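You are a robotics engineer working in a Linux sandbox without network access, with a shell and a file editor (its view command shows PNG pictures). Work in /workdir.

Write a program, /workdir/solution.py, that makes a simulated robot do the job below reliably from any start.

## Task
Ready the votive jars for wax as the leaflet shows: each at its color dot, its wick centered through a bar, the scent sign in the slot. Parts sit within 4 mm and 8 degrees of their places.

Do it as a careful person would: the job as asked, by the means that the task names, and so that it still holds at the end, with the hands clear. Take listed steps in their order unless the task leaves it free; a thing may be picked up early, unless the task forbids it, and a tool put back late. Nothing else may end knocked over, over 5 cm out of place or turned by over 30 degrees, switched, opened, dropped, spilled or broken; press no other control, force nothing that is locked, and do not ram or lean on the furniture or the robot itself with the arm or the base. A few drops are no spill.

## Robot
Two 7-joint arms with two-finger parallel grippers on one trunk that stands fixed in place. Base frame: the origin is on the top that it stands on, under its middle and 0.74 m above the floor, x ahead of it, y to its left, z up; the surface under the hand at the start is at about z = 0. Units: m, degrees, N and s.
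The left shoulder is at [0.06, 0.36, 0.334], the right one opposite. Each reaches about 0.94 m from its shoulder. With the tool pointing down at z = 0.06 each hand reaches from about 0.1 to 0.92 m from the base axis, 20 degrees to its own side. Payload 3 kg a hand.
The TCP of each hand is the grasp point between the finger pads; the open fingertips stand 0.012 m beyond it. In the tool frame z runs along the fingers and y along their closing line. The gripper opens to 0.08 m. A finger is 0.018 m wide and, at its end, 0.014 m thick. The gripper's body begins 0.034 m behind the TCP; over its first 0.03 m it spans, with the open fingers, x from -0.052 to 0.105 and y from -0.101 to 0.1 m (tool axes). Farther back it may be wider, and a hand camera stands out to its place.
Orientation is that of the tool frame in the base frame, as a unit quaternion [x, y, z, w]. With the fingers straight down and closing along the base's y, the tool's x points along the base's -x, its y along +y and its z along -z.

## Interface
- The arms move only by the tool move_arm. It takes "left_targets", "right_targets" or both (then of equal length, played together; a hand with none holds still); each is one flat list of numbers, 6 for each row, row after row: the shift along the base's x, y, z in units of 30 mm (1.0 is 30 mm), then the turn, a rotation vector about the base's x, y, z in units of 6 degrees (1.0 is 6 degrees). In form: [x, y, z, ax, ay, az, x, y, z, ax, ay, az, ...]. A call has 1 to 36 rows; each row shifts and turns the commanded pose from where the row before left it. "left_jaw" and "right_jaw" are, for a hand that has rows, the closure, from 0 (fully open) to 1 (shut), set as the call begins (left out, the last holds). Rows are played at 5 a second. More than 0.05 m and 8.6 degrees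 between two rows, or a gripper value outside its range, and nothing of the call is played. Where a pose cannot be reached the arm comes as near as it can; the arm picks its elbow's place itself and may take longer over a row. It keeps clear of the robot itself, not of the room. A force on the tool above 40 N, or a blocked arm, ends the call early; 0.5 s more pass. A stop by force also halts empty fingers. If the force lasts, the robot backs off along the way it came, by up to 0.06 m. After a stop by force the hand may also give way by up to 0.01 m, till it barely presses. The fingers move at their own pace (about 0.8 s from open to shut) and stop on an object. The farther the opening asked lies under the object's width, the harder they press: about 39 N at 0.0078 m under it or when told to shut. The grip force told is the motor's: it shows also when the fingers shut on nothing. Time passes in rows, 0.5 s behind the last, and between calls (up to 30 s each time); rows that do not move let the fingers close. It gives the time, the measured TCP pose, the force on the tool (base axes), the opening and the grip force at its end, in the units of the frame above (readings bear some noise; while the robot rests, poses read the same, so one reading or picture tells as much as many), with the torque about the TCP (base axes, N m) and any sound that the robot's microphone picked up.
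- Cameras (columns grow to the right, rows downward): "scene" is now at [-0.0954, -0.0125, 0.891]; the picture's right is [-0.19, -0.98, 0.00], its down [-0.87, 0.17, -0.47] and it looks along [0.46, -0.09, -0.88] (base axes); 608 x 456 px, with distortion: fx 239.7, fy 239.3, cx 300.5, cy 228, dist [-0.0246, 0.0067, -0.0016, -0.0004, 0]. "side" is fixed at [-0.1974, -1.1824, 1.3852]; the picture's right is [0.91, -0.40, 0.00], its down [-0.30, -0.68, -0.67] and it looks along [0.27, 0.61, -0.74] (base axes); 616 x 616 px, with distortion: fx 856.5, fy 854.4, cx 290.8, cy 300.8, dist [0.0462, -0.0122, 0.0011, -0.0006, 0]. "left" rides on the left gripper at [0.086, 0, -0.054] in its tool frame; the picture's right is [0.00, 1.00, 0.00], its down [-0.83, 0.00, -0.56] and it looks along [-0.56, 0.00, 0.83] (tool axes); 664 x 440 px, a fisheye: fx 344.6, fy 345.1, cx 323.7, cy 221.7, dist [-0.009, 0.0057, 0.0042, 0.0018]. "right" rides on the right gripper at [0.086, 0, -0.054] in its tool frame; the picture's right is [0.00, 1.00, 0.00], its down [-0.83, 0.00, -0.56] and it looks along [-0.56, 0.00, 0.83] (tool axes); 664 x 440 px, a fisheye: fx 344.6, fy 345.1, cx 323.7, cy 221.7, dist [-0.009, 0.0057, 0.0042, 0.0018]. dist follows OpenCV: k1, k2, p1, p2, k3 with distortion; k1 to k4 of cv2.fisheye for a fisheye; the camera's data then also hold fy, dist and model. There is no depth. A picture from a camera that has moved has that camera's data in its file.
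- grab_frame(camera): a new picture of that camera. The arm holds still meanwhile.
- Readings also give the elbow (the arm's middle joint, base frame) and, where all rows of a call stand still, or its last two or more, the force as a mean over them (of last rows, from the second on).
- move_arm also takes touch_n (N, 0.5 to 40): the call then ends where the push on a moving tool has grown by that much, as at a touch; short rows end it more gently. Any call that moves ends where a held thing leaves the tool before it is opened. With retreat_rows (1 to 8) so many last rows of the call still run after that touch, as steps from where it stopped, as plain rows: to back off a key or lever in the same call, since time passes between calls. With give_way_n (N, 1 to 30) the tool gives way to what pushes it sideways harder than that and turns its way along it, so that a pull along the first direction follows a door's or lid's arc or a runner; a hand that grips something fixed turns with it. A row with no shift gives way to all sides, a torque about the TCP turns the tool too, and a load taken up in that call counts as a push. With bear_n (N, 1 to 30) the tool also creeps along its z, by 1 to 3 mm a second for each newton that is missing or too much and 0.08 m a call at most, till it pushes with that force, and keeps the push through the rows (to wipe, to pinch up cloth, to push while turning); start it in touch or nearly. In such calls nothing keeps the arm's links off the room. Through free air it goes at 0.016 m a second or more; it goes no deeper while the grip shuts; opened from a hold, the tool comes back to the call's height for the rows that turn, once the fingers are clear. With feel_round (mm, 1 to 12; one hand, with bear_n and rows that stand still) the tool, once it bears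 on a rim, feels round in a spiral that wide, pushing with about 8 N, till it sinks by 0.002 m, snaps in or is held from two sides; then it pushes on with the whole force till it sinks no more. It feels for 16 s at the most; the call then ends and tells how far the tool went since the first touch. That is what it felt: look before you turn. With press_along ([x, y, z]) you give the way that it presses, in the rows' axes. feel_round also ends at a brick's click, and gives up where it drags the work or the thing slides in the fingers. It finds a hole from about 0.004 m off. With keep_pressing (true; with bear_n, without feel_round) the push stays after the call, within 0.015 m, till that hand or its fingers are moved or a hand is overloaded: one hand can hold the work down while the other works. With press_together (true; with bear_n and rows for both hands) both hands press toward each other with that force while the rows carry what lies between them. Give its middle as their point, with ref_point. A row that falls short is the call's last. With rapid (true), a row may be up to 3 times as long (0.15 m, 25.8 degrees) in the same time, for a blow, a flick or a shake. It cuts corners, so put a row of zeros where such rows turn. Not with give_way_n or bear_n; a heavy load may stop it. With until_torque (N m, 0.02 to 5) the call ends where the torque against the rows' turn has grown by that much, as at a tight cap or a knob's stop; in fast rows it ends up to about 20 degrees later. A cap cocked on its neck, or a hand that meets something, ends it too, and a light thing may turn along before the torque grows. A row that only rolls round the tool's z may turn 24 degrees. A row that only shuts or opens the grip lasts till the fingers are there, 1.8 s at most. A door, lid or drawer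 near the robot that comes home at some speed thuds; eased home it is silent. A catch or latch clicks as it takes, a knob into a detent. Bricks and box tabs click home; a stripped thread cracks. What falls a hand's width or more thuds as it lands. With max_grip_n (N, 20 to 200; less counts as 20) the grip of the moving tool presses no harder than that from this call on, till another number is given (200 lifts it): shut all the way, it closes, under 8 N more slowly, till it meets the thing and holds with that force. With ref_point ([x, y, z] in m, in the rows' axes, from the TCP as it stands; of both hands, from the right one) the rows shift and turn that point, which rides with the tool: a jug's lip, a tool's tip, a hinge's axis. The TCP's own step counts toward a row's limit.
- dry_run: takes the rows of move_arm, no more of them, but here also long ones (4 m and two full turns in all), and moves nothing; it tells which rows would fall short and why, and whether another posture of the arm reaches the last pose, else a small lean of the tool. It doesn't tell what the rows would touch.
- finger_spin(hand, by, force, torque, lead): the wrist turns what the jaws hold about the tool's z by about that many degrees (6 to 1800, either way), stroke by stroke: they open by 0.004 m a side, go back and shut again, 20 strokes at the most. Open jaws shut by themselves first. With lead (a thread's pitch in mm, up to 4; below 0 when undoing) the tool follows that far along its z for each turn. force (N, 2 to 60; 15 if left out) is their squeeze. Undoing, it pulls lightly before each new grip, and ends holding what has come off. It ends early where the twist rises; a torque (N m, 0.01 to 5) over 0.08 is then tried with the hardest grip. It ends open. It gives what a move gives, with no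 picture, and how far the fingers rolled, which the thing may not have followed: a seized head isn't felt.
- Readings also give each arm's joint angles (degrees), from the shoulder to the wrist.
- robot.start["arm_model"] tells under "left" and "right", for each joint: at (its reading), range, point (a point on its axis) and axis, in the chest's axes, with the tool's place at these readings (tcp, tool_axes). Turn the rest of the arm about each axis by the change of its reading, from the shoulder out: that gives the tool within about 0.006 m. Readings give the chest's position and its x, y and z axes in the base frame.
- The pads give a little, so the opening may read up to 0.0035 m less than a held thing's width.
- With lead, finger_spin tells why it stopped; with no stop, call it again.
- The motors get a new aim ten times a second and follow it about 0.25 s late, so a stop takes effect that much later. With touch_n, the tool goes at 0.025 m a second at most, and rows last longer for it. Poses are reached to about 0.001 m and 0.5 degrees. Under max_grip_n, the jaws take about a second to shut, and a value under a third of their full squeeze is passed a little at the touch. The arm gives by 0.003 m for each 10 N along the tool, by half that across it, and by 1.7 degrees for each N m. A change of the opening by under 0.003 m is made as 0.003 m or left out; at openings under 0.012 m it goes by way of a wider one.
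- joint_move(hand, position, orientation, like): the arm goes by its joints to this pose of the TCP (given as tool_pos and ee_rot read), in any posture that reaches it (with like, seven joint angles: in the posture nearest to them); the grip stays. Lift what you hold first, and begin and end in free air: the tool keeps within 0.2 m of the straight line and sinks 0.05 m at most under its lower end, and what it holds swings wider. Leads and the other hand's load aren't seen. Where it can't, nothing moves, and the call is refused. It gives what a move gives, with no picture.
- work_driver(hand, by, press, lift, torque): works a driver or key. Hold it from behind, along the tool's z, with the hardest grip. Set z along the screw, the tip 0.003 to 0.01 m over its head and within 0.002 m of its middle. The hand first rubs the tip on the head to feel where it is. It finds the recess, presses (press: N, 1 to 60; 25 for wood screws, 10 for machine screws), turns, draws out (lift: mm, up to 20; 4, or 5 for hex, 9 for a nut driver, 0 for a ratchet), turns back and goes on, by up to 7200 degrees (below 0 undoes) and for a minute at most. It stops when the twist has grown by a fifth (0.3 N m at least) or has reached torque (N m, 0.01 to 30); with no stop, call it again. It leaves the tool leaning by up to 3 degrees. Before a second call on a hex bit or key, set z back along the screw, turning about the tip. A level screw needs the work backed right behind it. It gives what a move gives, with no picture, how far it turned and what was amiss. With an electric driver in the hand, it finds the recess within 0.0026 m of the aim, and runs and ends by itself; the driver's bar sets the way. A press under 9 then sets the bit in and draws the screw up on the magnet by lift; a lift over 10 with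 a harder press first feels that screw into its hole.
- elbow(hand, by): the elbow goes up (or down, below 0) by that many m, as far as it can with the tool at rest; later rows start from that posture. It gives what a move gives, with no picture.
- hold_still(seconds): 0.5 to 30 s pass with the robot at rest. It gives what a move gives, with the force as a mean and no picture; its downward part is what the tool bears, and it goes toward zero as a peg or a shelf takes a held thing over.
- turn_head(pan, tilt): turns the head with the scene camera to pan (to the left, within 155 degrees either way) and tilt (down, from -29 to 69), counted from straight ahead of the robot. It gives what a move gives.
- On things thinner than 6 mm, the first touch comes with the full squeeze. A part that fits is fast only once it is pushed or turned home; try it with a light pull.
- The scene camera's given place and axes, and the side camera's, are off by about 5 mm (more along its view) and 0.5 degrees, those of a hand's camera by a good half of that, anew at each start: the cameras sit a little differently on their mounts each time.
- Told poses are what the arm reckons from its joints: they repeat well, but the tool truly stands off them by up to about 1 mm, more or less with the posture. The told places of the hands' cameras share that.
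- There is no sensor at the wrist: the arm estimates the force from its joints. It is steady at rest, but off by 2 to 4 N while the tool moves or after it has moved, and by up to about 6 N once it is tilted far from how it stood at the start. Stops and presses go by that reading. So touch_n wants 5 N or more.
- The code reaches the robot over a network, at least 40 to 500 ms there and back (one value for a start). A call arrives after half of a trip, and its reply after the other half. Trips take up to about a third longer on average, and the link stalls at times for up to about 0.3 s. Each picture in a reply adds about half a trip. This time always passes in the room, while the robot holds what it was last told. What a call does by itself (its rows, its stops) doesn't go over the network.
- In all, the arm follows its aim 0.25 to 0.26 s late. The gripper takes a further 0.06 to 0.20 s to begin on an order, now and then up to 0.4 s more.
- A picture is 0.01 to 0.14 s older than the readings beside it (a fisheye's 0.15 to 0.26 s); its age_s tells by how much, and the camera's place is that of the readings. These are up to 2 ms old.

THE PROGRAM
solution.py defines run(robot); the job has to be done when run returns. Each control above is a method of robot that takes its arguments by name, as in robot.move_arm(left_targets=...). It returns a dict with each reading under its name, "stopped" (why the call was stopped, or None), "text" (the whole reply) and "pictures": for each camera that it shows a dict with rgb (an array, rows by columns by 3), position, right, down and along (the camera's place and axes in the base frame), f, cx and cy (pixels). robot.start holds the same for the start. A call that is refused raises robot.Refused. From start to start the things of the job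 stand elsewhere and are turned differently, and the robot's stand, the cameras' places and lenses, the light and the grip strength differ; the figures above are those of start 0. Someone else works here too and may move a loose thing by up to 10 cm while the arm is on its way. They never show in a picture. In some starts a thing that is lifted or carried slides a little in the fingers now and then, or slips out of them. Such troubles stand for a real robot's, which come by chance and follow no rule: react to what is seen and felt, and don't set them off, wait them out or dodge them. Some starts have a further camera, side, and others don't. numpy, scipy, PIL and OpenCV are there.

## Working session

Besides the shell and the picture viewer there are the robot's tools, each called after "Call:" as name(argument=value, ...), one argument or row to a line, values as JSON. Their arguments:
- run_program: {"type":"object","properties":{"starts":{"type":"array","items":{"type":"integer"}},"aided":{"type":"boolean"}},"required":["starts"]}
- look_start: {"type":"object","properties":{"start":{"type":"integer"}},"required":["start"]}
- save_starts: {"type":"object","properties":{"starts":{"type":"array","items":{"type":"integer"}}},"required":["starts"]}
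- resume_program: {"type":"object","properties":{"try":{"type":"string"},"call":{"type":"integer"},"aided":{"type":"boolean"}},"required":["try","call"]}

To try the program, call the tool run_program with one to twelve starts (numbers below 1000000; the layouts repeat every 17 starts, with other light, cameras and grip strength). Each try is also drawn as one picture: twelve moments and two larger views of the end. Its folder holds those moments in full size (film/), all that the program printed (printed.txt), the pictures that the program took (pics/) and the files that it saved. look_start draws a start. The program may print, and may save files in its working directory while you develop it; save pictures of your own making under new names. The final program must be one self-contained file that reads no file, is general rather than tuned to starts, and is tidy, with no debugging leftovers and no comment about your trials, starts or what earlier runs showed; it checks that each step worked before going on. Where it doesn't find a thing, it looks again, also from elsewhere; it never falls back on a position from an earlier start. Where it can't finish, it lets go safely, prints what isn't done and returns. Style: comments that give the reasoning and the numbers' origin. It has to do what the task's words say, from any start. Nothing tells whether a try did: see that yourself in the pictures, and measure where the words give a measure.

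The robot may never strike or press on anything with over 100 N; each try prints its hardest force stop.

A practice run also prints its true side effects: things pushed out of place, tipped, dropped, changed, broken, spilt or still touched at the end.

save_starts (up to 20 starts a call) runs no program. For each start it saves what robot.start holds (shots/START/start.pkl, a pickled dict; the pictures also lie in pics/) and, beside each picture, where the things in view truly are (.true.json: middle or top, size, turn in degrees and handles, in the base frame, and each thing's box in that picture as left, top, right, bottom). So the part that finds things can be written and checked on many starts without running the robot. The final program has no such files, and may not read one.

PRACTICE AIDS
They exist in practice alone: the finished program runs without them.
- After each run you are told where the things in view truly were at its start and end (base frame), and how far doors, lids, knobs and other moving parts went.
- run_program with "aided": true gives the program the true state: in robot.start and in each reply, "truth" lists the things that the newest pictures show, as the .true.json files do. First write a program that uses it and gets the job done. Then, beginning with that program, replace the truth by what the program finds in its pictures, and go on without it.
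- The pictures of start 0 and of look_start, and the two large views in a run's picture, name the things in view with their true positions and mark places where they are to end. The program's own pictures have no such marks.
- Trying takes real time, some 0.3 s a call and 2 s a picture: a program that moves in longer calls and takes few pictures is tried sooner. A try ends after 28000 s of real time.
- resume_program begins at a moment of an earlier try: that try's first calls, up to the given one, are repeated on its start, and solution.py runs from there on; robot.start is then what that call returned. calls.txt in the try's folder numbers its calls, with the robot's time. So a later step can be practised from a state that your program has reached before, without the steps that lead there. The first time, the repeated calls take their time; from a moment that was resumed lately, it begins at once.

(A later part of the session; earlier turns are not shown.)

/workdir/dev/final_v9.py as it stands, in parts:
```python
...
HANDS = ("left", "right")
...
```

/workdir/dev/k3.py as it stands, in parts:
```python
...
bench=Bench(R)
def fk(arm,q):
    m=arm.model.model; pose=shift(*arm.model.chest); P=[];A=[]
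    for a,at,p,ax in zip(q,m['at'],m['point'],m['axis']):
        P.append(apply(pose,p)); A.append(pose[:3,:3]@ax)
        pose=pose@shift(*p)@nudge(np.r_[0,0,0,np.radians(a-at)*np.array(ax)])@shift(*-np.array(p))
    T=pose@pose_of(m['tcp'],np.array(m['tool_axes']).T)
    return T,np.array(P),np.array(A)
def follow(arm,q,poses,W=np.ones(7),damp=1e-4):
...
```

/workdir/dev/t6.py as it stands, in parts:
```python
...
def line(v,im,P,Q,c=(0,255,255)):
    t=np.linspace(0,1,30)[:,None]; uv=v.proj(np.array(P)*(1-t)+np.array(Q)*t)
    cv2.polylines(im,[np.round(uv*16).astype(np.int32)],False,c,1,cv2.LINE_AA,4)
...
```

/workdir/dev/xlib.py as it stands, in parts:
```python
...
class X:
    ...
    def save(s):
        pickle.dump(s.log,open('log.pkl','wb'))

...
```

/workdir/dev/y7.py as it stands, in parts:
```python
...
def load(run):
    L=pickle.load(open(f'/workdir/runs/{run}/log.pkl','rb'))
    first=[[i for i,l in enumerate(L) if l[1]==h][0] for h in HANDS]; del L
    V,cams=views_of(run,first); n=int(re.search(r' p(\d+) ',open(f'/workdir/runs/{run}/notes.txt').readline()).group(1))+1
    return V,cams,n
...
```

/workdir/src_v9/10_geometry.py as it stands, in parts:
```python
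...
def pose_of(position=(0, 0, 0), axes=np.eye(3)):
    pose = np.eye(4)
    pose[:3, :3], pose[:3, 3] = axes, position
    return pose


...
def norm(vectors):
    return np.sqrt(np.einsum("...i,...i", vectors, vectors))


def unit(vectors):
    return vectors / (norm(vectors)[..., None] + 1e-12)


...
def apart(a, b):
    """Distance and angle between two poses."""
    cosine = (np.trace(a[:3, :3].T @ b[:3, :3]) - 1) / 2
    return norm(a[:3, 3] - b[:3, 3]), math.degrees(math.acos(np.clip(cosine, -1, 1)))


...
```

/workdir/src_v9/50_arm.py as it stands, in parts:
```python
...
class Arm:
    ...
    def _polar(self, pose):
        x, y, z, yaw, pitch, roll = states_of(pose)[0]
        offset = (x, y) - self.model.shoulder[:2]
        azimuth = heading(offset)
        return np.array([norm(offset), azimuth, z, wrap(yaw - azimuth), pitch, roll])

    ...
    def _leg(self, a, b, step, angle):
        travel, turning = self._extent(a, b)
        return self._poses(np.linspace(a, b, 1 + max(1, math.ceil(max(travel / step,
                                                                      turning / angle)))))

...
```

View /workdir/v/m.png

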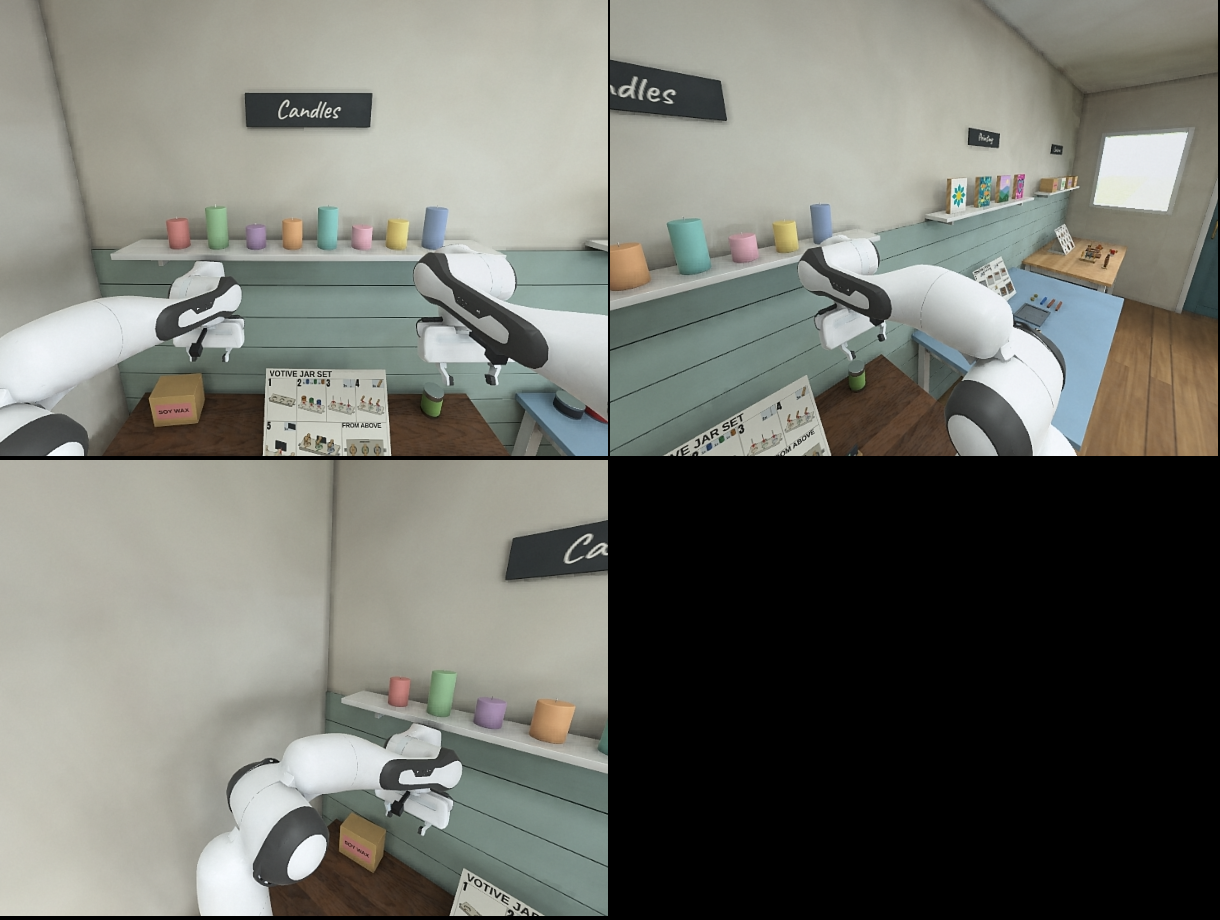

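```bash
cd /workdir; cat > solution.py <<'E'
import numpy as np
def run(robot):
    for pan,tilt in ((0,15),):
        robot.turn_head(pan=pan,tilt=tilt); robot.hold_still(seconds=0.5)
        robot.grab_frame(camera='scene')
E
python3 - <<'E'
import pickle,glob,numpy as np
for n in sorted(int(f.split('/')[-2]) for f in glob.glob('/workdir/shots/*/start.pkl')):
    s=pickle.load(open(f'/workdir/shots/{n}/start.pkl','rb'))
    import json
    T=json.load(open(f'/workdir/shots/{n}/pics/000_scene.true.json'))
    T=T if isinstance(T,list) else T.get('things',T)
    tin=[t['centre'][:2] for t in T if 'tin' in t['name'] or 'soy' in t['name']]
    print(n,n%17,np.round(s['left_tool_pos'],2),np.round(s['right_tool_pos'],2),tin)
E
```

```text
0 0 [ 0.58 -0.03  0.25] [ 0.35 -0.47  0.25] [[0.699, -0.62]]
1 1 [ 0.48 -0.    0.34] [ 0.42 -0.5   0.32] [[0.689, 0.28], [0.699, -0.72]]
2 2 [ 0.65 -0.02  0.24] [ 0.37 -0.49  0.25] [[0.699, -0.62], [0.689, 0.38]]
3 3 [0.64 0.14 0.31] [ 0.6  -0.35  0.27] [[0.699, -0.52], [0.689, 0.48]]
4 4 [0.54 0.09 0.32] [ 0.46 -0.32  0.33] [[0.699, -0.52]]
5 5 [0.56 0.05 0.34] [ 0.69 -0.36  0.24] [[0.699, -0.52]]
6 6 [0.5  0.31 0.28] [ 0.62 -0.2   0.34] [[0.699, -0.42], [0.689, 0.58]]
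7 7 [0.5  0.21 0.3 ] [ 0.49 -0.23  0.26] [[0.699, -0.42]]
8 8 [0.63 0.23 0.25] [ 0.53 -0.27  0.24] [[0.699, -0.42], [0.689, 0.58]]
9 9 [0.6  0.08 0.27] [ 0.43 -0.35  0.33] [[0.699, -0.52]]
10 10 [0.47 0.48 0.33] [0.48 0.08 0.26] [[0.689, 0.68]]
11 11 [ 0.59 -0.02  0.28] [ 0.36 -0.4   0.29] [[0.649, -0.57]]
12 12 [0.35 0.5  0.32] [0.48 0.03 0.25] [[0.699, -0.22]]
13 13 [0.6  0.14 0.25] [ 0.63 -0.3   0.27] [[0.699, -0.47], [0.689, 0.53]]
14 14 [0.62 0.05 0.28] [ 0.57 -0.4   0.28] [[0.649, -0.52]]
15 15 [0.67 0.2  0.34] [ 0.56 -0.35  0.25] [[0.699, -0.52], [0.689, 0.48]]
16 16 [0.54 0.   0.28] [ 0.42 -0.48  0.35] [[0.699, -0.57]]
17 0 [ 0.57 -0.    0.35] [ 0.44 -0.44  0.24] [[0.699, -0.62]]
51 0 [0.66 0.01 0.24] [ 0.37 -0.5   0.3 ] [[0.689, 0.38], [0.699, -0.62]]
68 0 [ 0.63 -0.01  0.33] [ 0.43 -0.43  0.27] [[0.699, -0.62]]
69 1 [ 0.63 -0.08  0.27] [ 0.45 -0.5   0.32] [[0.689, 0.28], [0.699, -0.72]]
70 2 [ 0.52 -0.1   0.26] [ 0.4  -0.45  0.31] [[0.699, -0.62]]
71 3 [0.68 0.16 0.31] [ 0.51 -0.37  0.34] [[0.699, -0.52], [0.689, 0.48]]
72 4 [0.61 0.09 0.33] [ 0.54 -0.4   0.33] [[0.699, -0.52]]
73 5 [0.59 0.15 0.26] [ 0.69 -0.36  0.26] [[0.699, -0.52], [0.689, 0.48]]
74 6 [0.57 0.32 0.34] [ 0.5  -0.18  0.34] [[0.689, 0.58], [0.699, -0.42]]
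75 7 [0.65 0.22 0.3 ] [ 0.59 -0.23  0.34] [[0.699, -0.42], [0.689, 0.58]]
76 8 [0.62 0.26 0.28] [ 0.54 -0.21  0.32] [[0.699, -0.42], [0.689, 0.58]]
77 9 [0.66 0.04 0.28] [ 0.4  -0.4   0.24] [[0.699, -0.52]]
78 10 [0.41 0.48 0.35] [0.56 0.04 0.31] [[0.689, 0.68]]
79 11 [ 0.49 -0.01  0.26] [ 0.39 -0.51  0.3 ] [[0.649, -0.57]]
80 12 [0.44 0.5  0.33] [0.59 0.03 0.26] [[0.699, -0.22]]
81 13 [0.58 0.11 0.35] [ 0.5  -0.34  0.28] [[0.699, -0.47]]
82 14 [0.57 0.06 0.3 ] [ 0.4  -0.35  0.28] [[0.649, -0.52]]
83 15 [0.64 0.19 0.32] [ 0.52 -0.25  0.25] [[0.699, -0.52], [0.689, 0.48]]
84 16 [ 0.49 -0.01  0.28] [ 0.43 -0.52  0.26] [[0.699, -0.57]]
85 0 [ 0.61 -0.05  0.28] [ 0.48 -0.51  0.27] [[0.699, -0.62]]
106 4 [0.55 0.09 0.34] [ 0.48 -0.38  0.3 ] [[0.699, -0.52]]
107 5 [0.68 0.13 0.28] [ 0.69 -0.36  0.24] [[0.699, -0.52], [0.689, 0.48]]
```

Call:
run_program(
  starts=[0,1,3,90],
  aided=true,
)

```text
start 0: the program ran to its end; ended at 3 s after 3 calls; force stops 0; side effects: none; picture: runs/045_start0/film.png
truly, at the start (base frame, m): amber votive jar middle [0.437, 0.102, 0.031], turned -127.0 degrees; tabbed wick middle [0.215, -0.281, 0.045], turned -99.0 degrees; wick bar middle [0.391, -0.345, 0.007], turned -16.0 degrees; green votive jar middle [0.487, 0.253, 0.031], turned -95.0 degrees; tabbed wick middle [0.319, -0.404, 0.045], turned -128.0 degrees; wick bar middle [0.471, -0.432, 0.007], turned -48.0 degrees; blue votive jar middle [0.238, 0.131, 0.031], turned -57.0 degrees; tabbed wick middle [0.195, -0.4, 0.006], turned -110.0 degrees; wick bar middle [0.438, -0.507, 0.007], turned 6.0 degrees; scent sign middle [0.548, -0.323, 0.038], turned -95.0 degrees; leaflet middle [0.64, 0.004, 0.133], turned -87.0 degrees; sign block middle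 [0.548, -0.323, 0.013], turned -95.0 degrees; scent oil tin middle [0.699, -0.62, 0.055], turned 0.0 degrees
truly, at the end (base frame, m): amber votive jar middle [0.437, 0.102, 0.031], turned -127.0 degrees; tabbed wick middle [0.215, -0.281, 0.045], turned -99.0 degrees; wick bar middle [0.391, -0.345, 0.007], turned -16.0 degrees; green votive jar middle [0.487, 0.253, 0.031], turned -95.0 degrees; tabbed wick middle [0.319, -0.404, 0.045], turned -128.0 degrees; wick bar middle [0.471, -0.432, 0.007], turned -48.0 degrees; blue votive jar middle [0.238, 0.131, 0.031], turned -57.0 degrees; tabbed wick middle [0.195, -0.4, 0.006], turned -110.0 degrees; wick bar middle [0.438, -0.507, 0.007], turned 6.0 degrees; scent sign middle [0.548, -0.323, 0.038], turned -95.0 degrees; leaflet middle [0.64, 0.004, 0.133], turned -87.0 degrees; sign block middle [0.548, -0.323, 0.013], turned -95.0 degrees; scent oil tin middle [0.699, -0.62, 0.055], turned 0.0 degrees

start 1: the program ran to its end; ended at 3 s after 3 calls; force stops 0; side effects: none; picture: runs/045_start1/film.png
truly, at the start (base frame, m): amber votive jar middle [0.169, -0.034, 0.031], turned 176.0 degrees; tabbed wick middle [0.183, -0.389, 0.045], turned -88.0 degrees; wick bar middle [0.484, -0.375, 0.007], turned 22.0 degrees; green votive jar middle [0.515, 0.101, 0.031], turned 23.0 degrees; tabbed wick middle [0.381, -0.517, 0.045], turned -88.0 degrees; wick bar middle [0.324, -0.464, 0.007], turned 14.0 degrees; blue votive jar middle [0.106, 0.154, 0.031], turned 42.0 degrees; tabbed wick middle [0.221, -0.458, 0.045], turned -86.0 degrees; wick bar middle [0.565, -0.509, 0.007], turned -80.0 degrees; scent sign middle [0.462, -0.492, 0.038], turned -82.0 degrees;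 sign block middle [0.462, -0.492, 0.013], turned -82.0 degrees; leaflet middle [0.645, -0.22, 0.133], turned -91.0 degrees; soy wax box middle [0.689, 0.28, 0.07], turned -84.0 degrees; scent oil tin middle [0.699, -0.72, 0.055], turned 0.0 degrees
truly, at the end (base frame, m): amber votive jar middle [0.169, -0.034, 0.031], turned 176.0 degrees; tabbed wick middle [0.183, -0.389, 0.045], turned -88.0 degrees; wick bar middle [0.484, -0.375, 0.007], turned 22.0 degrees; green votive jar middle [0.515, 0.101, 0.031], turned 23.0 degrees; tabbed wick middle [0.381, -0.517, 0.045], turned -88.0 degrees; wick bar middle [0.324, -0.464, 0.007], turned 14.0 degrees; blue votive jar middle [0.106, 0.154, 0.031], turned 42.0 degrees; tabbed wick middle [0.221, -0.458, 0.045], turned -86.0 degrees; wick bar middle [0.565, -0.509, 0.007], turned -80.0 degrees; scent sign middle [0.462, -0.492, 0.038], turned -82.0 degrees; sign block middle [0.462, -0.492, 0.013], turned -82.0 degrees; leaflet middle [0.645, -0.22, 0.133], turned -91.0 degrees; soy wax box middle [0.689, 0.28, 0.07], turned -84.0 degrees; scent oil tin middle [0.699, -0.72, 0.055], turned 0.0 degrees

start 3: the program ran to its end; ended at 3 s after 3 calls; force stops 0; side effects: none; picture: runs/045_start3/film.png
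truly, at the start (base frame, m): amber votive jar middle [0.2, 0.231, 0.031], turned 97.0 degrees; tabbed wick middle [0.266, -0.172, 0.045], turned -83.0 degrees; wick bar middle [0.348, -0.226, 0.007], turned 19.0 degrees; green votive jar middle [0.535, 0.245, 0.031], turned 94.0 degrees; tabbed wick middle [0.21, -0.3, 0.045], turned -118.0 degrees; wick bar middle [0.354, -0.309, 0.007], turned 13.0 degrees; blue votive jar middle [0.438, 0.325, 0.031], turned 43.0 degrees; tabbed wick middle [0.263, -0.235, 0.045], turned -86.0 degrees; wick bar middle [0.467, -0.413, 0.007], turned -9.0 degrees; scent sign middle [0.458, -0.292, 0.038], turned -70.0 degrees; scent oil tin middle [0.699, -0.52, 0.055], turned 0.0 degrees; sign block middle [0.458, -0.292, 0.013], turned -70.0 degrees; leaflet middle [0.625, -0.106, 0.133], turned -96.0 degrees; soy wax box middle [0.689, 0.48, 0.07], turned -84.0 degrees
truly, at the end (base frame, m): amber votive jar middle [0.2, 0.231, 0.031], turned 97.0 degrees; tabbed wick middle [0.266, -0.172, 0.045], turned -83.0 degrees; wick bar middle [0.348, -0.226, 0.007], turned 19.0 degrees; green votive jar middle [0.535, 0.245, 0.031], turned 94.0 degrees; tabbed wick middle [0.21, -0.3, 0.045], turned -118.0 degrees; wick bar middle [0.354, -0.309, 0.007], turned 13.0 degrees; blue votive jar middle [0.438, 0.325, 0.031], turned 43.0 degrees; tabbed wick middle [0.263, -0.235, 0.045], turned -86.0 degrees; wick bar middle [0.467, -0.413, 0.007], turned -9.0 degrees; scent sign middle [0.458, -0.292, 0.038], turned -70.0 degrees; scent oil tin middle [0.699, -0.52, 0.055], turned 0.0 degrees; sign block middle [0.458, -0.292, 0.013], turned -70.0 degrees; leaflet middle [0.625, -0.106, 0.133], turned -96.0 degrees; soy wax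 box middle [0.689, 0.48, 0.07], turned -84.0 degrees

start 90: the program ran to its end; ended at 4 s after 3 calls; force stops 0; side effects: none; picture: runs/045_start90/film.png
truly, at the start (base frame, m): amber votive jar middle [0.295, 0.233, 0.031], turned 83.0 degrees; tabbed wick middle [0.186, -0.185, 0.045], turned -123.0 degrees; wick bar middle [0.373, -0.229, 0.007], turned -19.0 degrees; green votive jar middle [0.428, 0.224, 0.031], turned 39.0 degrees; tabbed wick middle [0.248, -0.253, 0.045], turned -62.0 degrees; wick bar middle [0.336, -0.282, 0.007], turned -1.0 degrees; blue votive jar middle [0.105, 0.237, 0.031], turned -134.0 degrees; tabbed wick middle [0.123, -0.241, 0.045], turned -63.0 degrees; wick bar middle [0.345, -0.382, 0.007], turned -170.0 degrees; scent sign middle [0.45, -0.324, 0.038], turned -81.0 degrees; leaflet middle [0.591, -0.086, 0.133], turned -91.0 degrees; scent oil tin middle [0.699, -0.52, 0.055], turned 0.0 degrees; sign block middle [0.45, -0.324, 0.013], turned -81.0 degrees; soy wax box middle [0.689, 0.48, 0.07], turned -84.0 degrees
truly, at the end (base frame, m): amber votive jar middle [0.295, 0.233, 0.031], turned 83.0 degrees; tabbed wick middle [0.186, -0.185, 0.045], turned -123.0 degrees; wick bar middle [0.373, -0.229, 0.007], turned -19.0 degrees; green votive jar middle [0.428, 0.224, 0.031], turned 39.0 degrees; tabbed wick middle [0.248, -0.253, 0.045], turned -62.0 degrees; wick bar middle [0.336, -0.282, 0.007], turned -1.0 degrees; blue votive jar middle [0.105, 0.237, 0.031], turned -134.0 degrees; tabbed wick middle [0.123, -0.241, 0.045], turned -63.0 degrees; wick bar middle [0.345, -0.382, 0.007], turned -170.0 degrees; scent sign middle [0.45, -0.324, 0.038], turned -81.0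 degrees; leaflet middle [0.591, -0.086, 0.133], turned -91.0 degrees; scent oil tin middle [0.699, -0.52, 0.055], turned 0.0 degrees; sign block middle [0.45, -0.324, 0.013], turned -81.0 degrees; soy wax box middle [0.689, 0.48, 0.07], turned -84.0 degrees
```

```bash
cd /workdir; python3 -c "
from PIL import Image
import glob,pickle
fs=[sorted(glob.glob(f'runs/045_start{n}/pics/*scene.png'))[-1] for n in (0,1,3,90)]
ims=[Image.open(f).crop((0,170,608,456)) for f in fs]
m=Image.new('RGB',(1220,580))
for i,p in zip(ims,[(0,0),(610,0),(0,290),(610,290)]): m.paste(i,p)
m.save('v/m.png'); print(fs)
for f in fs: print(open(f[:-3]+'json').read())
"
```

```text
['runs/045_start0/pics/003_scene.png', 'runs/045_start1/pics/003_scene.png', 'runs/045_start3/pics/003_scene.png', 'runs/045_start90/pics/003_scene.png']
{"position": [-0.0632, 0.0, 0.962], "right": [-0.0002, -1.0, 0.0], "down": [-0.2587, 0.0, -0.966], "along": [0.966, -0.0002, -0.2587], "f": 239.7, "cx": 300.5, "cy": 228.0, "fy": 239.3, "dist": [-0.0246, 0.0067, -0.0016, -0.0004, 0], "model": "radial", "age_s": 0.028}
{"position": [-0.0631, -0.0001, 0.9621], "right": [-0.0014, -1.0, 0.0], "down": [-0.2579, 0.0004, -0.9662], "along": [0.9662, -0.0013, -0.2579], "f": 281.0, "cx": 300.5, "cy": 228.0, "fy": 280.5, "dist": [-0.0246, 0.0067, -0.0016, -0.0004, 0], "model": "radial", "age_s": 0.033}
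{"position": [-0.0631, 0.0001, 0.9619], "right": [0.0007, -1.0, 0.0], "down": [-0.2592, -0.0002, -0.9658], "along": [0.9658, 0.0007, -0.2592], "f": 271.6, "cx": 300.5, "cy": 228.0, "fy": 271.1, "dist": [-0.0246, 0.0067, -0.0016, -0.0004, 0], "model": "radial", "age_s": 0.025}
{"position": [-0.0632, -0.0001, 0.9618], "right": [-0.001, -1.0, 0.0], "down": [-0.2606, 0.0003, -0.9654], "along": [0.9654, -0.0009, -0.2606], "f": 311.2, "cx": 300.5, "cy": 228.0, "fy": 310.7, "dist": [-0.0246, 0.0067, -0.0016, -0.0004, 0], "model": "radial", "age_s": 0.028}
```

View /workdir/v/m.png

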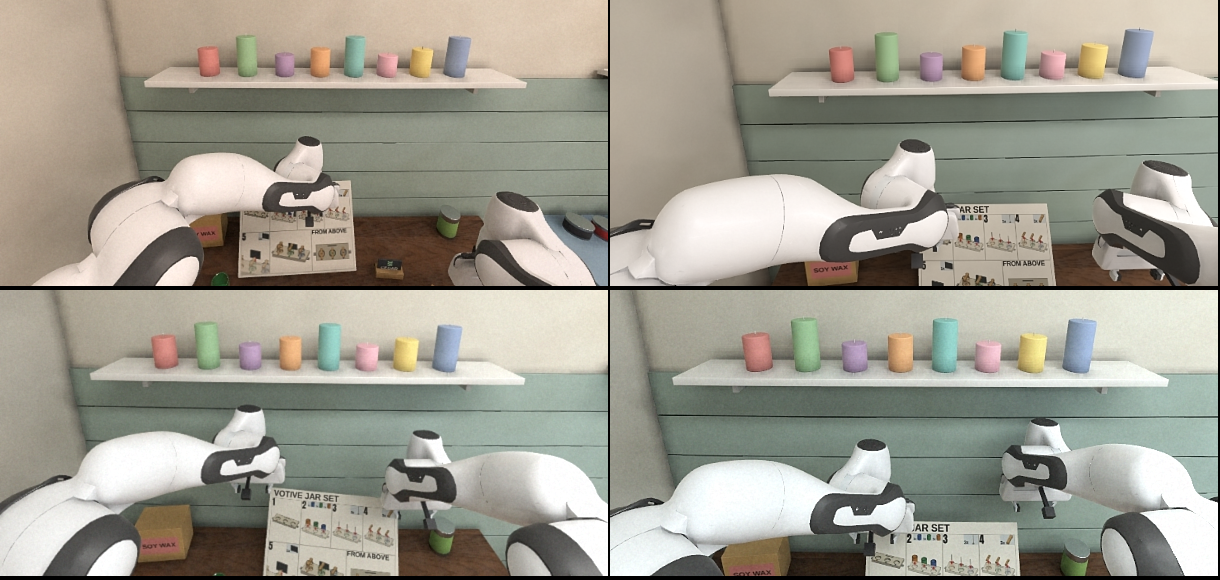

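```bash
cd /workdir; python3 -c "
from PIL import Image, ImageDraw
import glob,pickle
m=Image.new('RGB',(1300,700))
for k,(n,x0) in enumerate(((0,135),(1,150),(3,80),(90,55))):
    f=sorted(glob.glob(f'runs/045_start{n}/pics/*scene.png'))[-1]
    im=Image.open(f).crop((x0,232,x0+80,275)).resize((640,344),Image.BICUBIC)
    d=ImageDraw.Draw(im)
    for x in range(0,80,10): d.line((x*8+4,0,x*8+4,8),fill='red'); d.text((x*8+6,8),str(x0+x),fill='red')
    for y in range(3,43,5): d.line((0,y*8+4,8,y*8+4),fill='red'); d.text((10,y*8),str(232+y),fill='red')
    m.paste(im,((k%2)*650,(k//2)*350))
m.save('v/m.png')
"
```

```text
(no output)
```

View /workdir/v/m.png

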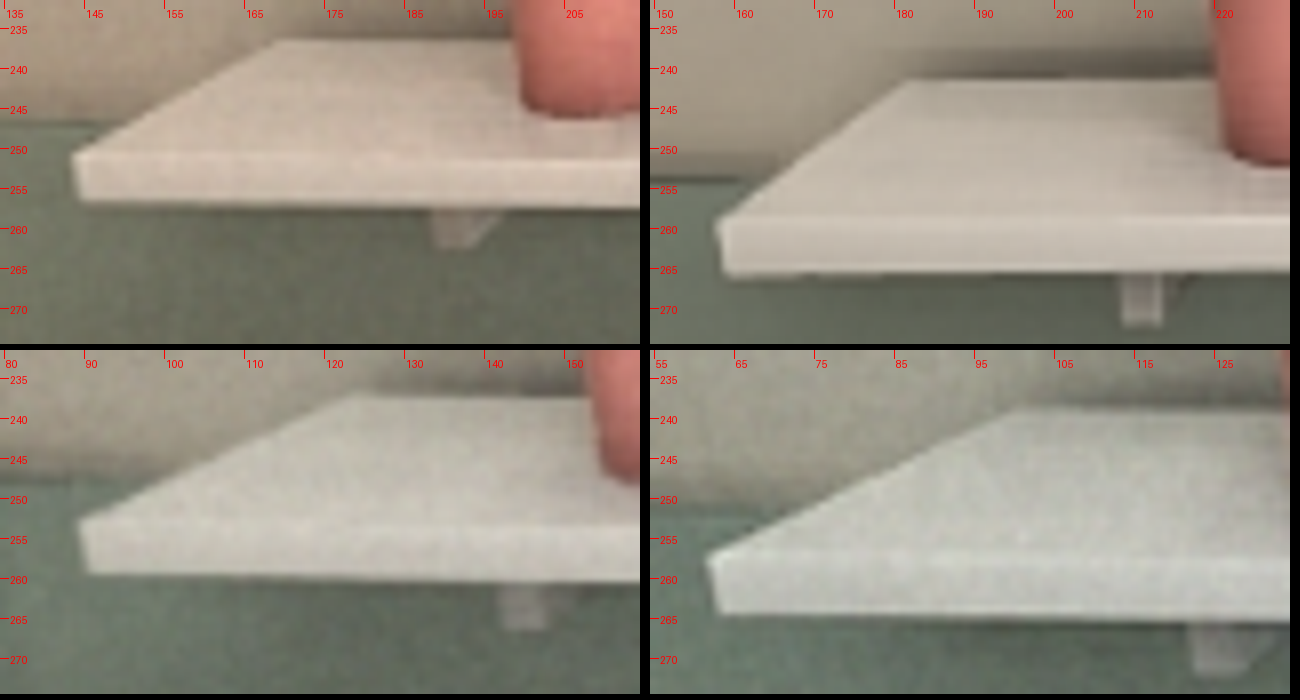

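```bash
cd /workdir; cat > dev/k4.py <<'E'
from k3 import *
import sys
def jac(arm,q):
    T,P,A=fk(arm,q); return np.vstack([np.cross(A,T[:3,3]-P).T,A.T]),T,P
def lat(arm,q):
    T,P,A=fk(arm,q); w=P[4]-P[1]; return np.cross(unit(w*(1,1,0)),P[3]-P[1])[2]
def self_motion(arm,q,G,stop,sign):
    for _ in range(200):
        if stop(q): break
        J,T,P=jac(arm,q); n=np.linalg.svd(J)[2][-1]; n=n*sign(q,n)
        q=follow(arm,q+3*n,[G])[-1]
    return q
def elbow_up(arm,q,G):
    return self_motion(arm,q,G,lambda q:abs(lat(arm,q))<0.06,lambda q,n:np.sign(fk(arm,q+n)[1][3][2]-fk(arm,q)[1][3][2]))
def reset(arm,q,G):
    like=np.r_[q[0]+q[2],q[1]*np.cos(np.radians(q[2])),0,q[3:]]
    e=follow(arm,like,[G]*4)[-1]
    dev=max(norm(fk(arm,q+(e-q)*s)[0][:3,3]-G[:3,3]) for s in (.3,.5,.7))
    return e,dev
def sequences():
    for f in sorted(glob.glob('/workdir/runs/03[1-5]*/log.pkl')):
        L=pickle.load(open(f,'rb'))
        for k,h in enumerate(HANDS):
            seq=[]
            for tag,cam,pic,r in L:
                G=pose_of(r[h+'_tool_pos'],Rotation.from_quat(r[h+'_ee_rot']).as_matrix())
                if not seq or apart(G,seq[-1][0])[0]>0.07 or apart(G,seq[-1][0])[1]>15: seq.append((G,r[h+'_joint angles']))
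            yield f.split('/')[-2],k,seq
for T in [float(a) for a in sys.argv[1:]]:
    worst=[];nup=njm=ntr=0;devs=[]
    for name,k,seq in list(sequences())[::2 if T>900 else 1]:
        arm=bench.arms[k]; q=np.array(seq[0][1],float)
        for (a,_),(b,_) in zip(seq,seq[1:]):
            ntr+=1
            if abs(q[2])>T:
                if abs(lat(arm,q))>0.06: q=elbow_up(arm,q,a); nup+=1
                if abs(q[2])>T: q,d=reset(arm,q,a); njm+=1; devs.append(d)
            A,B=arm._polar(a),arm._polar(b); A2,B2=A.copy(),B.copy(); A2[2]=max(A[2],0.17); B2[2]=max(B[2],0.17)
            poses=np.concatenate([arm._leg(x,y,0.03,6) for x,y in ((A,A2),(A2,B2),(B2,B))])
            Q=follow(arm,q,poses); q=Q[-1]
            E=np.array([fk(arm,x)[1][3] for x in Q[::2]])
            worst.append((abs(Q[:,2]).max(),max(abs(lat(arm,x)) for x in Q[::2])*1000,(abs(E[:,1]).max()-0.36)*1000))
    W=np.array(worst)
    print('T',T,'travels',ntr,'up',nup,'jm',njm,'dev mm',np.round(np.sort(devs)[-5:]*1000))
    for i,n in enumerate(('j3','lat','out')): print(' ',n,np.percentile(W[:,i],[50,90,99,100]))
E
cd dev; time python3 k4.py 999 45 30
```

```text
T 999.0 travels 664 up 0 jm 0 dev mm []
  j3 [ 26.2 115.2 162.  180.3]
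  lat [ 48.1 139.5 243.6 265.5]
  out [-28.9  46.  190.  244.2]
T 45.0 travels 1174 up 47 jm 21 dev mm [19. 19. 20. 21. 26.]
  j3 [23.8 43.4 75.3 86.2]
  lat [ 38.1  85.2 157.3 240.5]
  out [-19.2  44.7 115.2 171.2]
T 30.0 travels 1174 up 38 jm 77 dev mm [11. 11. 11. 19. 70.]
  j3 [ 18.7  30.5  59.8 109.9]
  lat [ 29.7  62.6 129.9 236. ]
  out [ -7.2  51.9  99.7 169.6]
real	1m18.930s
user	1m15.411s
sys	0m2.007s
```

```bash
cd /workdir; grep -n "^def \|^class " src/40_vision.py; sed -n '/^def is_sure/,$p' src/40_vision.py | sed -n '/^def search(/,$p'; cat dev/e10.py | head -70; cat dev/ed.py
```

```text
7:def camera_pose(picture):
12:def ramp(values, low, high):
16:def colour_maps(image):
46:def sample(image, pixels):
54:def silhouette(outline, eyes):
65:class Camera:
73:class View:
174:class Patches:
222:def within_table(points):
227:def fit_outline(shape, pose, views, solids, slack, frame=None, reaches=(5, 3, 2, 2), camera=None):
267:def rate(shape, pose, views, solids):
278:def colour_scores(shape, poses, patches, slack):
285:def shaken(shape, poses, slack, random):
294:def climb(shape, poses, patches, slack, crowd=150):
306:def quality(fit):
311:def evidence(fit):
316:def is_sure(fit):
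324:def is_gone(fit):
329:def likeliest(expected, other):
335:def follow(shape, pose, views, solids, slack):
342:def fit_held(shape, expected, tool, view, solids):
370:def flat_slack(shape, pose, shift_by, turn_by):
376:def at_height_of(pose, fit):
382:def candidates_at_rest(shape, rest, patches, level, area):
404:def settled(shape, flat, views, solids):
417:def best_fit_near(shape, poses, rests, scores, patches, solids):
436:def search(shape, views, solids, count=1, level=0.0, area=within_table):
475:def candidates_anyhow(shape, patches, solids, centre):
507:def search_anyhow(shape, views, solids, masks, centre):
541:def sprig_up(pose, views, solids):
def search(shape, views, solids, count=1, level=0.0, area=within_table):
    """Up to count fits of a shape at rest on a level top, apart from the known solids."""
    spots = [Patches(view, shape.spot_colour, solids) for view in views]
    groups = [candidates_at_rest(shape, rest, spots, level, area) for rest in shape.rests]
    rests = np.repeat(np.arange(len(groups)), [len(group) for group in groups])
    poses, plain, doubtful, scores = np.concatenate(groups), [], [], None
    for _ in range(count + 3):
        if scores is None and len(poses):
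            patches = [Patches(view, shape.colour, solids) for view in views]
            scores = colour_scores(shape, poses, patches, max(0.004, shape.spot_size / 20))
            poses, rests, scores = (values[scores > 0.2] for values in (poses, rests, scores))
        if not len(poses):
            break
        # Poses that overlap the best one are rivals for the same patch of colour.
        frames = poses @ shape.solids[0].pose
        best = frames[scores.argmax()]
        near = clearance(poses, shape.solids[:1], placed(shape.solids[:1], poses[scores.argmax()]),
                         0.02) < 0.012
        keep = ~near | (norm((frames - best)[:, :3, 3]) > 0.02)
        fit = best_fit_near(shape, poses[near], rests[near], scores[near], patches, solids)
        poses, rests, scores = poses[keep], rests[keep], scores[keep]
        if quality(fit) > 1:
            # What it covers is spoken for, so the other poses are scored anew.
            plain.append(fit)
            solids, scores = solids + placed(shape.solids, fit.pose), None
        elif is_sure(fit) and fit.colour > 0.1 and fit.points >= 15:
            doubtful.append(fit)
    # A doubtful fit counts only if it has a place and a colour of its own.
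    found = sorted(plain, key=evidence, reverse=True)
    for fit in sorted(doubtful, key=evidence, reverse=True):
        patches = [Patches(view, shape.colour, solids) for view in views]
        if colour_scores(shape, fit.pose[None], patches, 0.002)[0] > 0.2 and all(
                clearance(fit.pose[None], shape.solids, placed(shape.solids, other.pose), 0.01)[0]
                > -0.001 for other in found):
            found.append(fit)
            solids = solids + placed(shape.solids, fit.pose)
    return found[:count]


def candidates_anyhow(shape, patches, solids, centre):
    """Poses, in any attitude near a point, that fill room where the views agree on the colour."""
    cell, random = 0.004, np.random.default_rng(0)
    corner, counts = np.r_[centre[:2] - 0.18, 0.002], np.array([90, 90, 30])
    points, votes = corner + cell * np.indices(counts).reshape(3, -1).T, 0
    for each in patches:
        pixels = each.view.project(points)
        seen = each.shows(pixels) & ~each.view.hidden(points, solids)
        votes += seen * (2 * sample(each.grown(3), pixels) - 1)
    anchors, votes = points[votes > 1.2], votes.reshape(counts)
    if not len(anchors):
        return np.zeros((0, 4, 4))
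    core = np.vstack([apply(solid.pose, solid.samples) for solid in shape.solids])
    core = shape.middle + 0.9 * (core[::max(1, len(core) // 20)] - shape.middle)

    def score(poses):
        cells = ((apply(poses, core) - corner) / cell).round().astype(int)
        within = cells.clip(0, counts - 1)
        return np.where((cells == within).all(2), votes[tuple(within.T)].T, -1).mean(1)

    poses = np.tile(np.eye(4), (60000, 1, 1))
    poses[:, :3, :3] = Rotation.from_quat(random.normal(size=(len(poses), 4))).as_matrix()
    poses[:, :3, 3] = random.choice(anchors, len(poses)) - np.einsum(
        "nij,nj->ni", poses[:, :3, :3], random.choice(core, len(poses)))
    poses = poses[np.argsort(-score(poses))[:400]]
    for scale in (1, 1, 0.6, 0.6, 0.3, 0.3):
        slack = scale * np.array([0.005] * 3 + [10] * 3)
        trials = np.array([poses] + [shaken(shape, poses, slack, random) for _ in range(30)])
        poses = trials[np.argmax([score(each) for each in trials], 0), np.arange(len(poses))]
    return poses[np.argsort(-score(poses))]


def search_anyhow(shape, views, solids, masks, centre):
    """The best fit, if any, of a shape that has fallen on or against other things near a point.

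    Colour is disregarded where one of the masks (solids) shows.
    """
    if shape is WICK:
        shape = copy.copy(shape)
        shape.colour = "thin"
    patches = [Patches(view, shape.colour, masks) for view in views]
    slack, random, fits = np.array([0.003] * 3 + [5] * 3), np.random.default_rng(0), []

    def fitted(pose):
        return fit_outline(shape, pose, views, solids, slack, reaches=(8, 5, 3, 2))

    def touches(pose, play):
        return clearance(pose[None], shape.solids, solids, 0.02)[0] < play

    poses = list(candidates_anyhow(shape, patches, solids, centre))
    while poses and len(fits) < 16:
        first = poses[0]
        if touches(first, 0.008):
            fits.append(fitted(climb(shape, first[None], patches, slack, crowd=60)))
        poses = [pose for pose in poses if np.any(np.greater(shape.error(pose, first), (0.01, 20)))]
    # Colour tells where it is better than which way round, so the edges have the last word.
    flips = [shift(*shape.middle) @ turn(axis, angle) @ shift(*-shape.middle)
             for axis in "xy" for angle in range(45, 360, 45)]
    for _ in range(3 if fits else 0):
        fits += map(fitted, max(fits, key=evidence).pose @ flips)
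        copies = np.array([max(fits, key=evidence).pose] * 16)
        fits += map(fitted, shaken(shape, copies, slack, random))
    fits = [fit for fit in fits if is_sure(fit) and fit.points > 40 and touches(fit.pose, 0.004)]
    return sorted(fits, key=evidence)[-1:]


def sprig_up(pose, views, solids):
    """The sign's outline is the same upside down, but its green sprig is in the upper half."""
    sprig = [(x, 0, z) for x in (-0.005, 0, 0.005) for z in np.arange(0.036, 0.055, 0.003)]

    def greenness(trial):
        points = apply(trial, sprig)
        return sum(sample(view.maps["green"], view.project(points))
                   @ ~view.hidden(points, solids + view.screens) for view in views)

    return max((pose, pose @ shift(z=SIGN_HEIGHT) @ turn("y", 180)), key=greenness)

CFG={}
_take=Handler.take
def take(self,plan):
    ok=_take(self,plan)
    if ok and plan.thing.shape is WICK:
        a=plan.arm; a.grip=inverse(a.pose)@shift(z=CFG['z'])@a.pose@turn('y',CFG['r'])@a.grip
    return ok
Handler.take=take
_lower=Handler.lower
def lower(self,arm,aim,rise):
    s=_lower(self,arm,aim,rise)
    if arm.load.shape is WICK:
        arm.look(); T=min([t for t in SPY.truth if 'tabbed' in t['name']],key=lambda t:norm(aim[:3,3]-t['centre']))
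        CFG['log'].append((round(float(s)*1000,1),T['centre'][2],T['tilt']))
    return s
Handler.lower=lower
def run(robot):
    global SPY,JOB
    np.set_printoptions(suppress=True,linewidth=200)
    SPY=Spy(robot); JOB=job=Job(SPY); b=job.bench; h=job.handler
    rng=np.random.default_rng(int(abs(robot.start['left_tool_pos'][0])*1e4))
    try:
        job.seats=seats_on(*b.survey()); js,ws=job.seats[1],job.seats[4]
        while not job.occupant(js):
            if b.lost: b.find_lost()
            h.move(h.plans(b.all(js.shape),[js.pose]))
        for k in range(20):
            CFG.update(z=(0.003,0.005,0.007,0.01)[k%4],r=round(rng.normal()*1.5,1),log=[])
            if b.lost: b.find_lost()
            w=min(b.all(WICK),key=lambda t:norm(t.middle-ws.pose[:3,3]))
            try: h.move(h.plans([w],[ws.pose]))
            except Trouble as t:
                note('TROUBLE',t)
                for a in b.arms:
                    if a.load: h.empty_hand(a)
            T=min([t for t in SPY.truth if 'tabbed' in t['name']],key=lambda t:norm(ws.pose[:3,3]-t['centre']))
            note('RES',k,CFG['z'],CFG['r'],CFG['log'],'end',T['centre'],T['tilt'])
        job.stand_clear()
    finally:
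        open('notes.txt','w').write('\n'.join(NOTES)+'\n')
def sub(p,pairs):
    p='/workdir/src/'+p; s=open(p).read()
    for a,b in pairs:
        if isinstance(a,tuple):
            i=s.index(a[0]); j=s.index(a[1],i) if a[1] else len(s); s=s[:i]+b+s[j:]
        else:
            assert s.count(a)==1,(p,a,s.count(a)); s=s.replace(a,b)
    open(p,'w').write(s)
```

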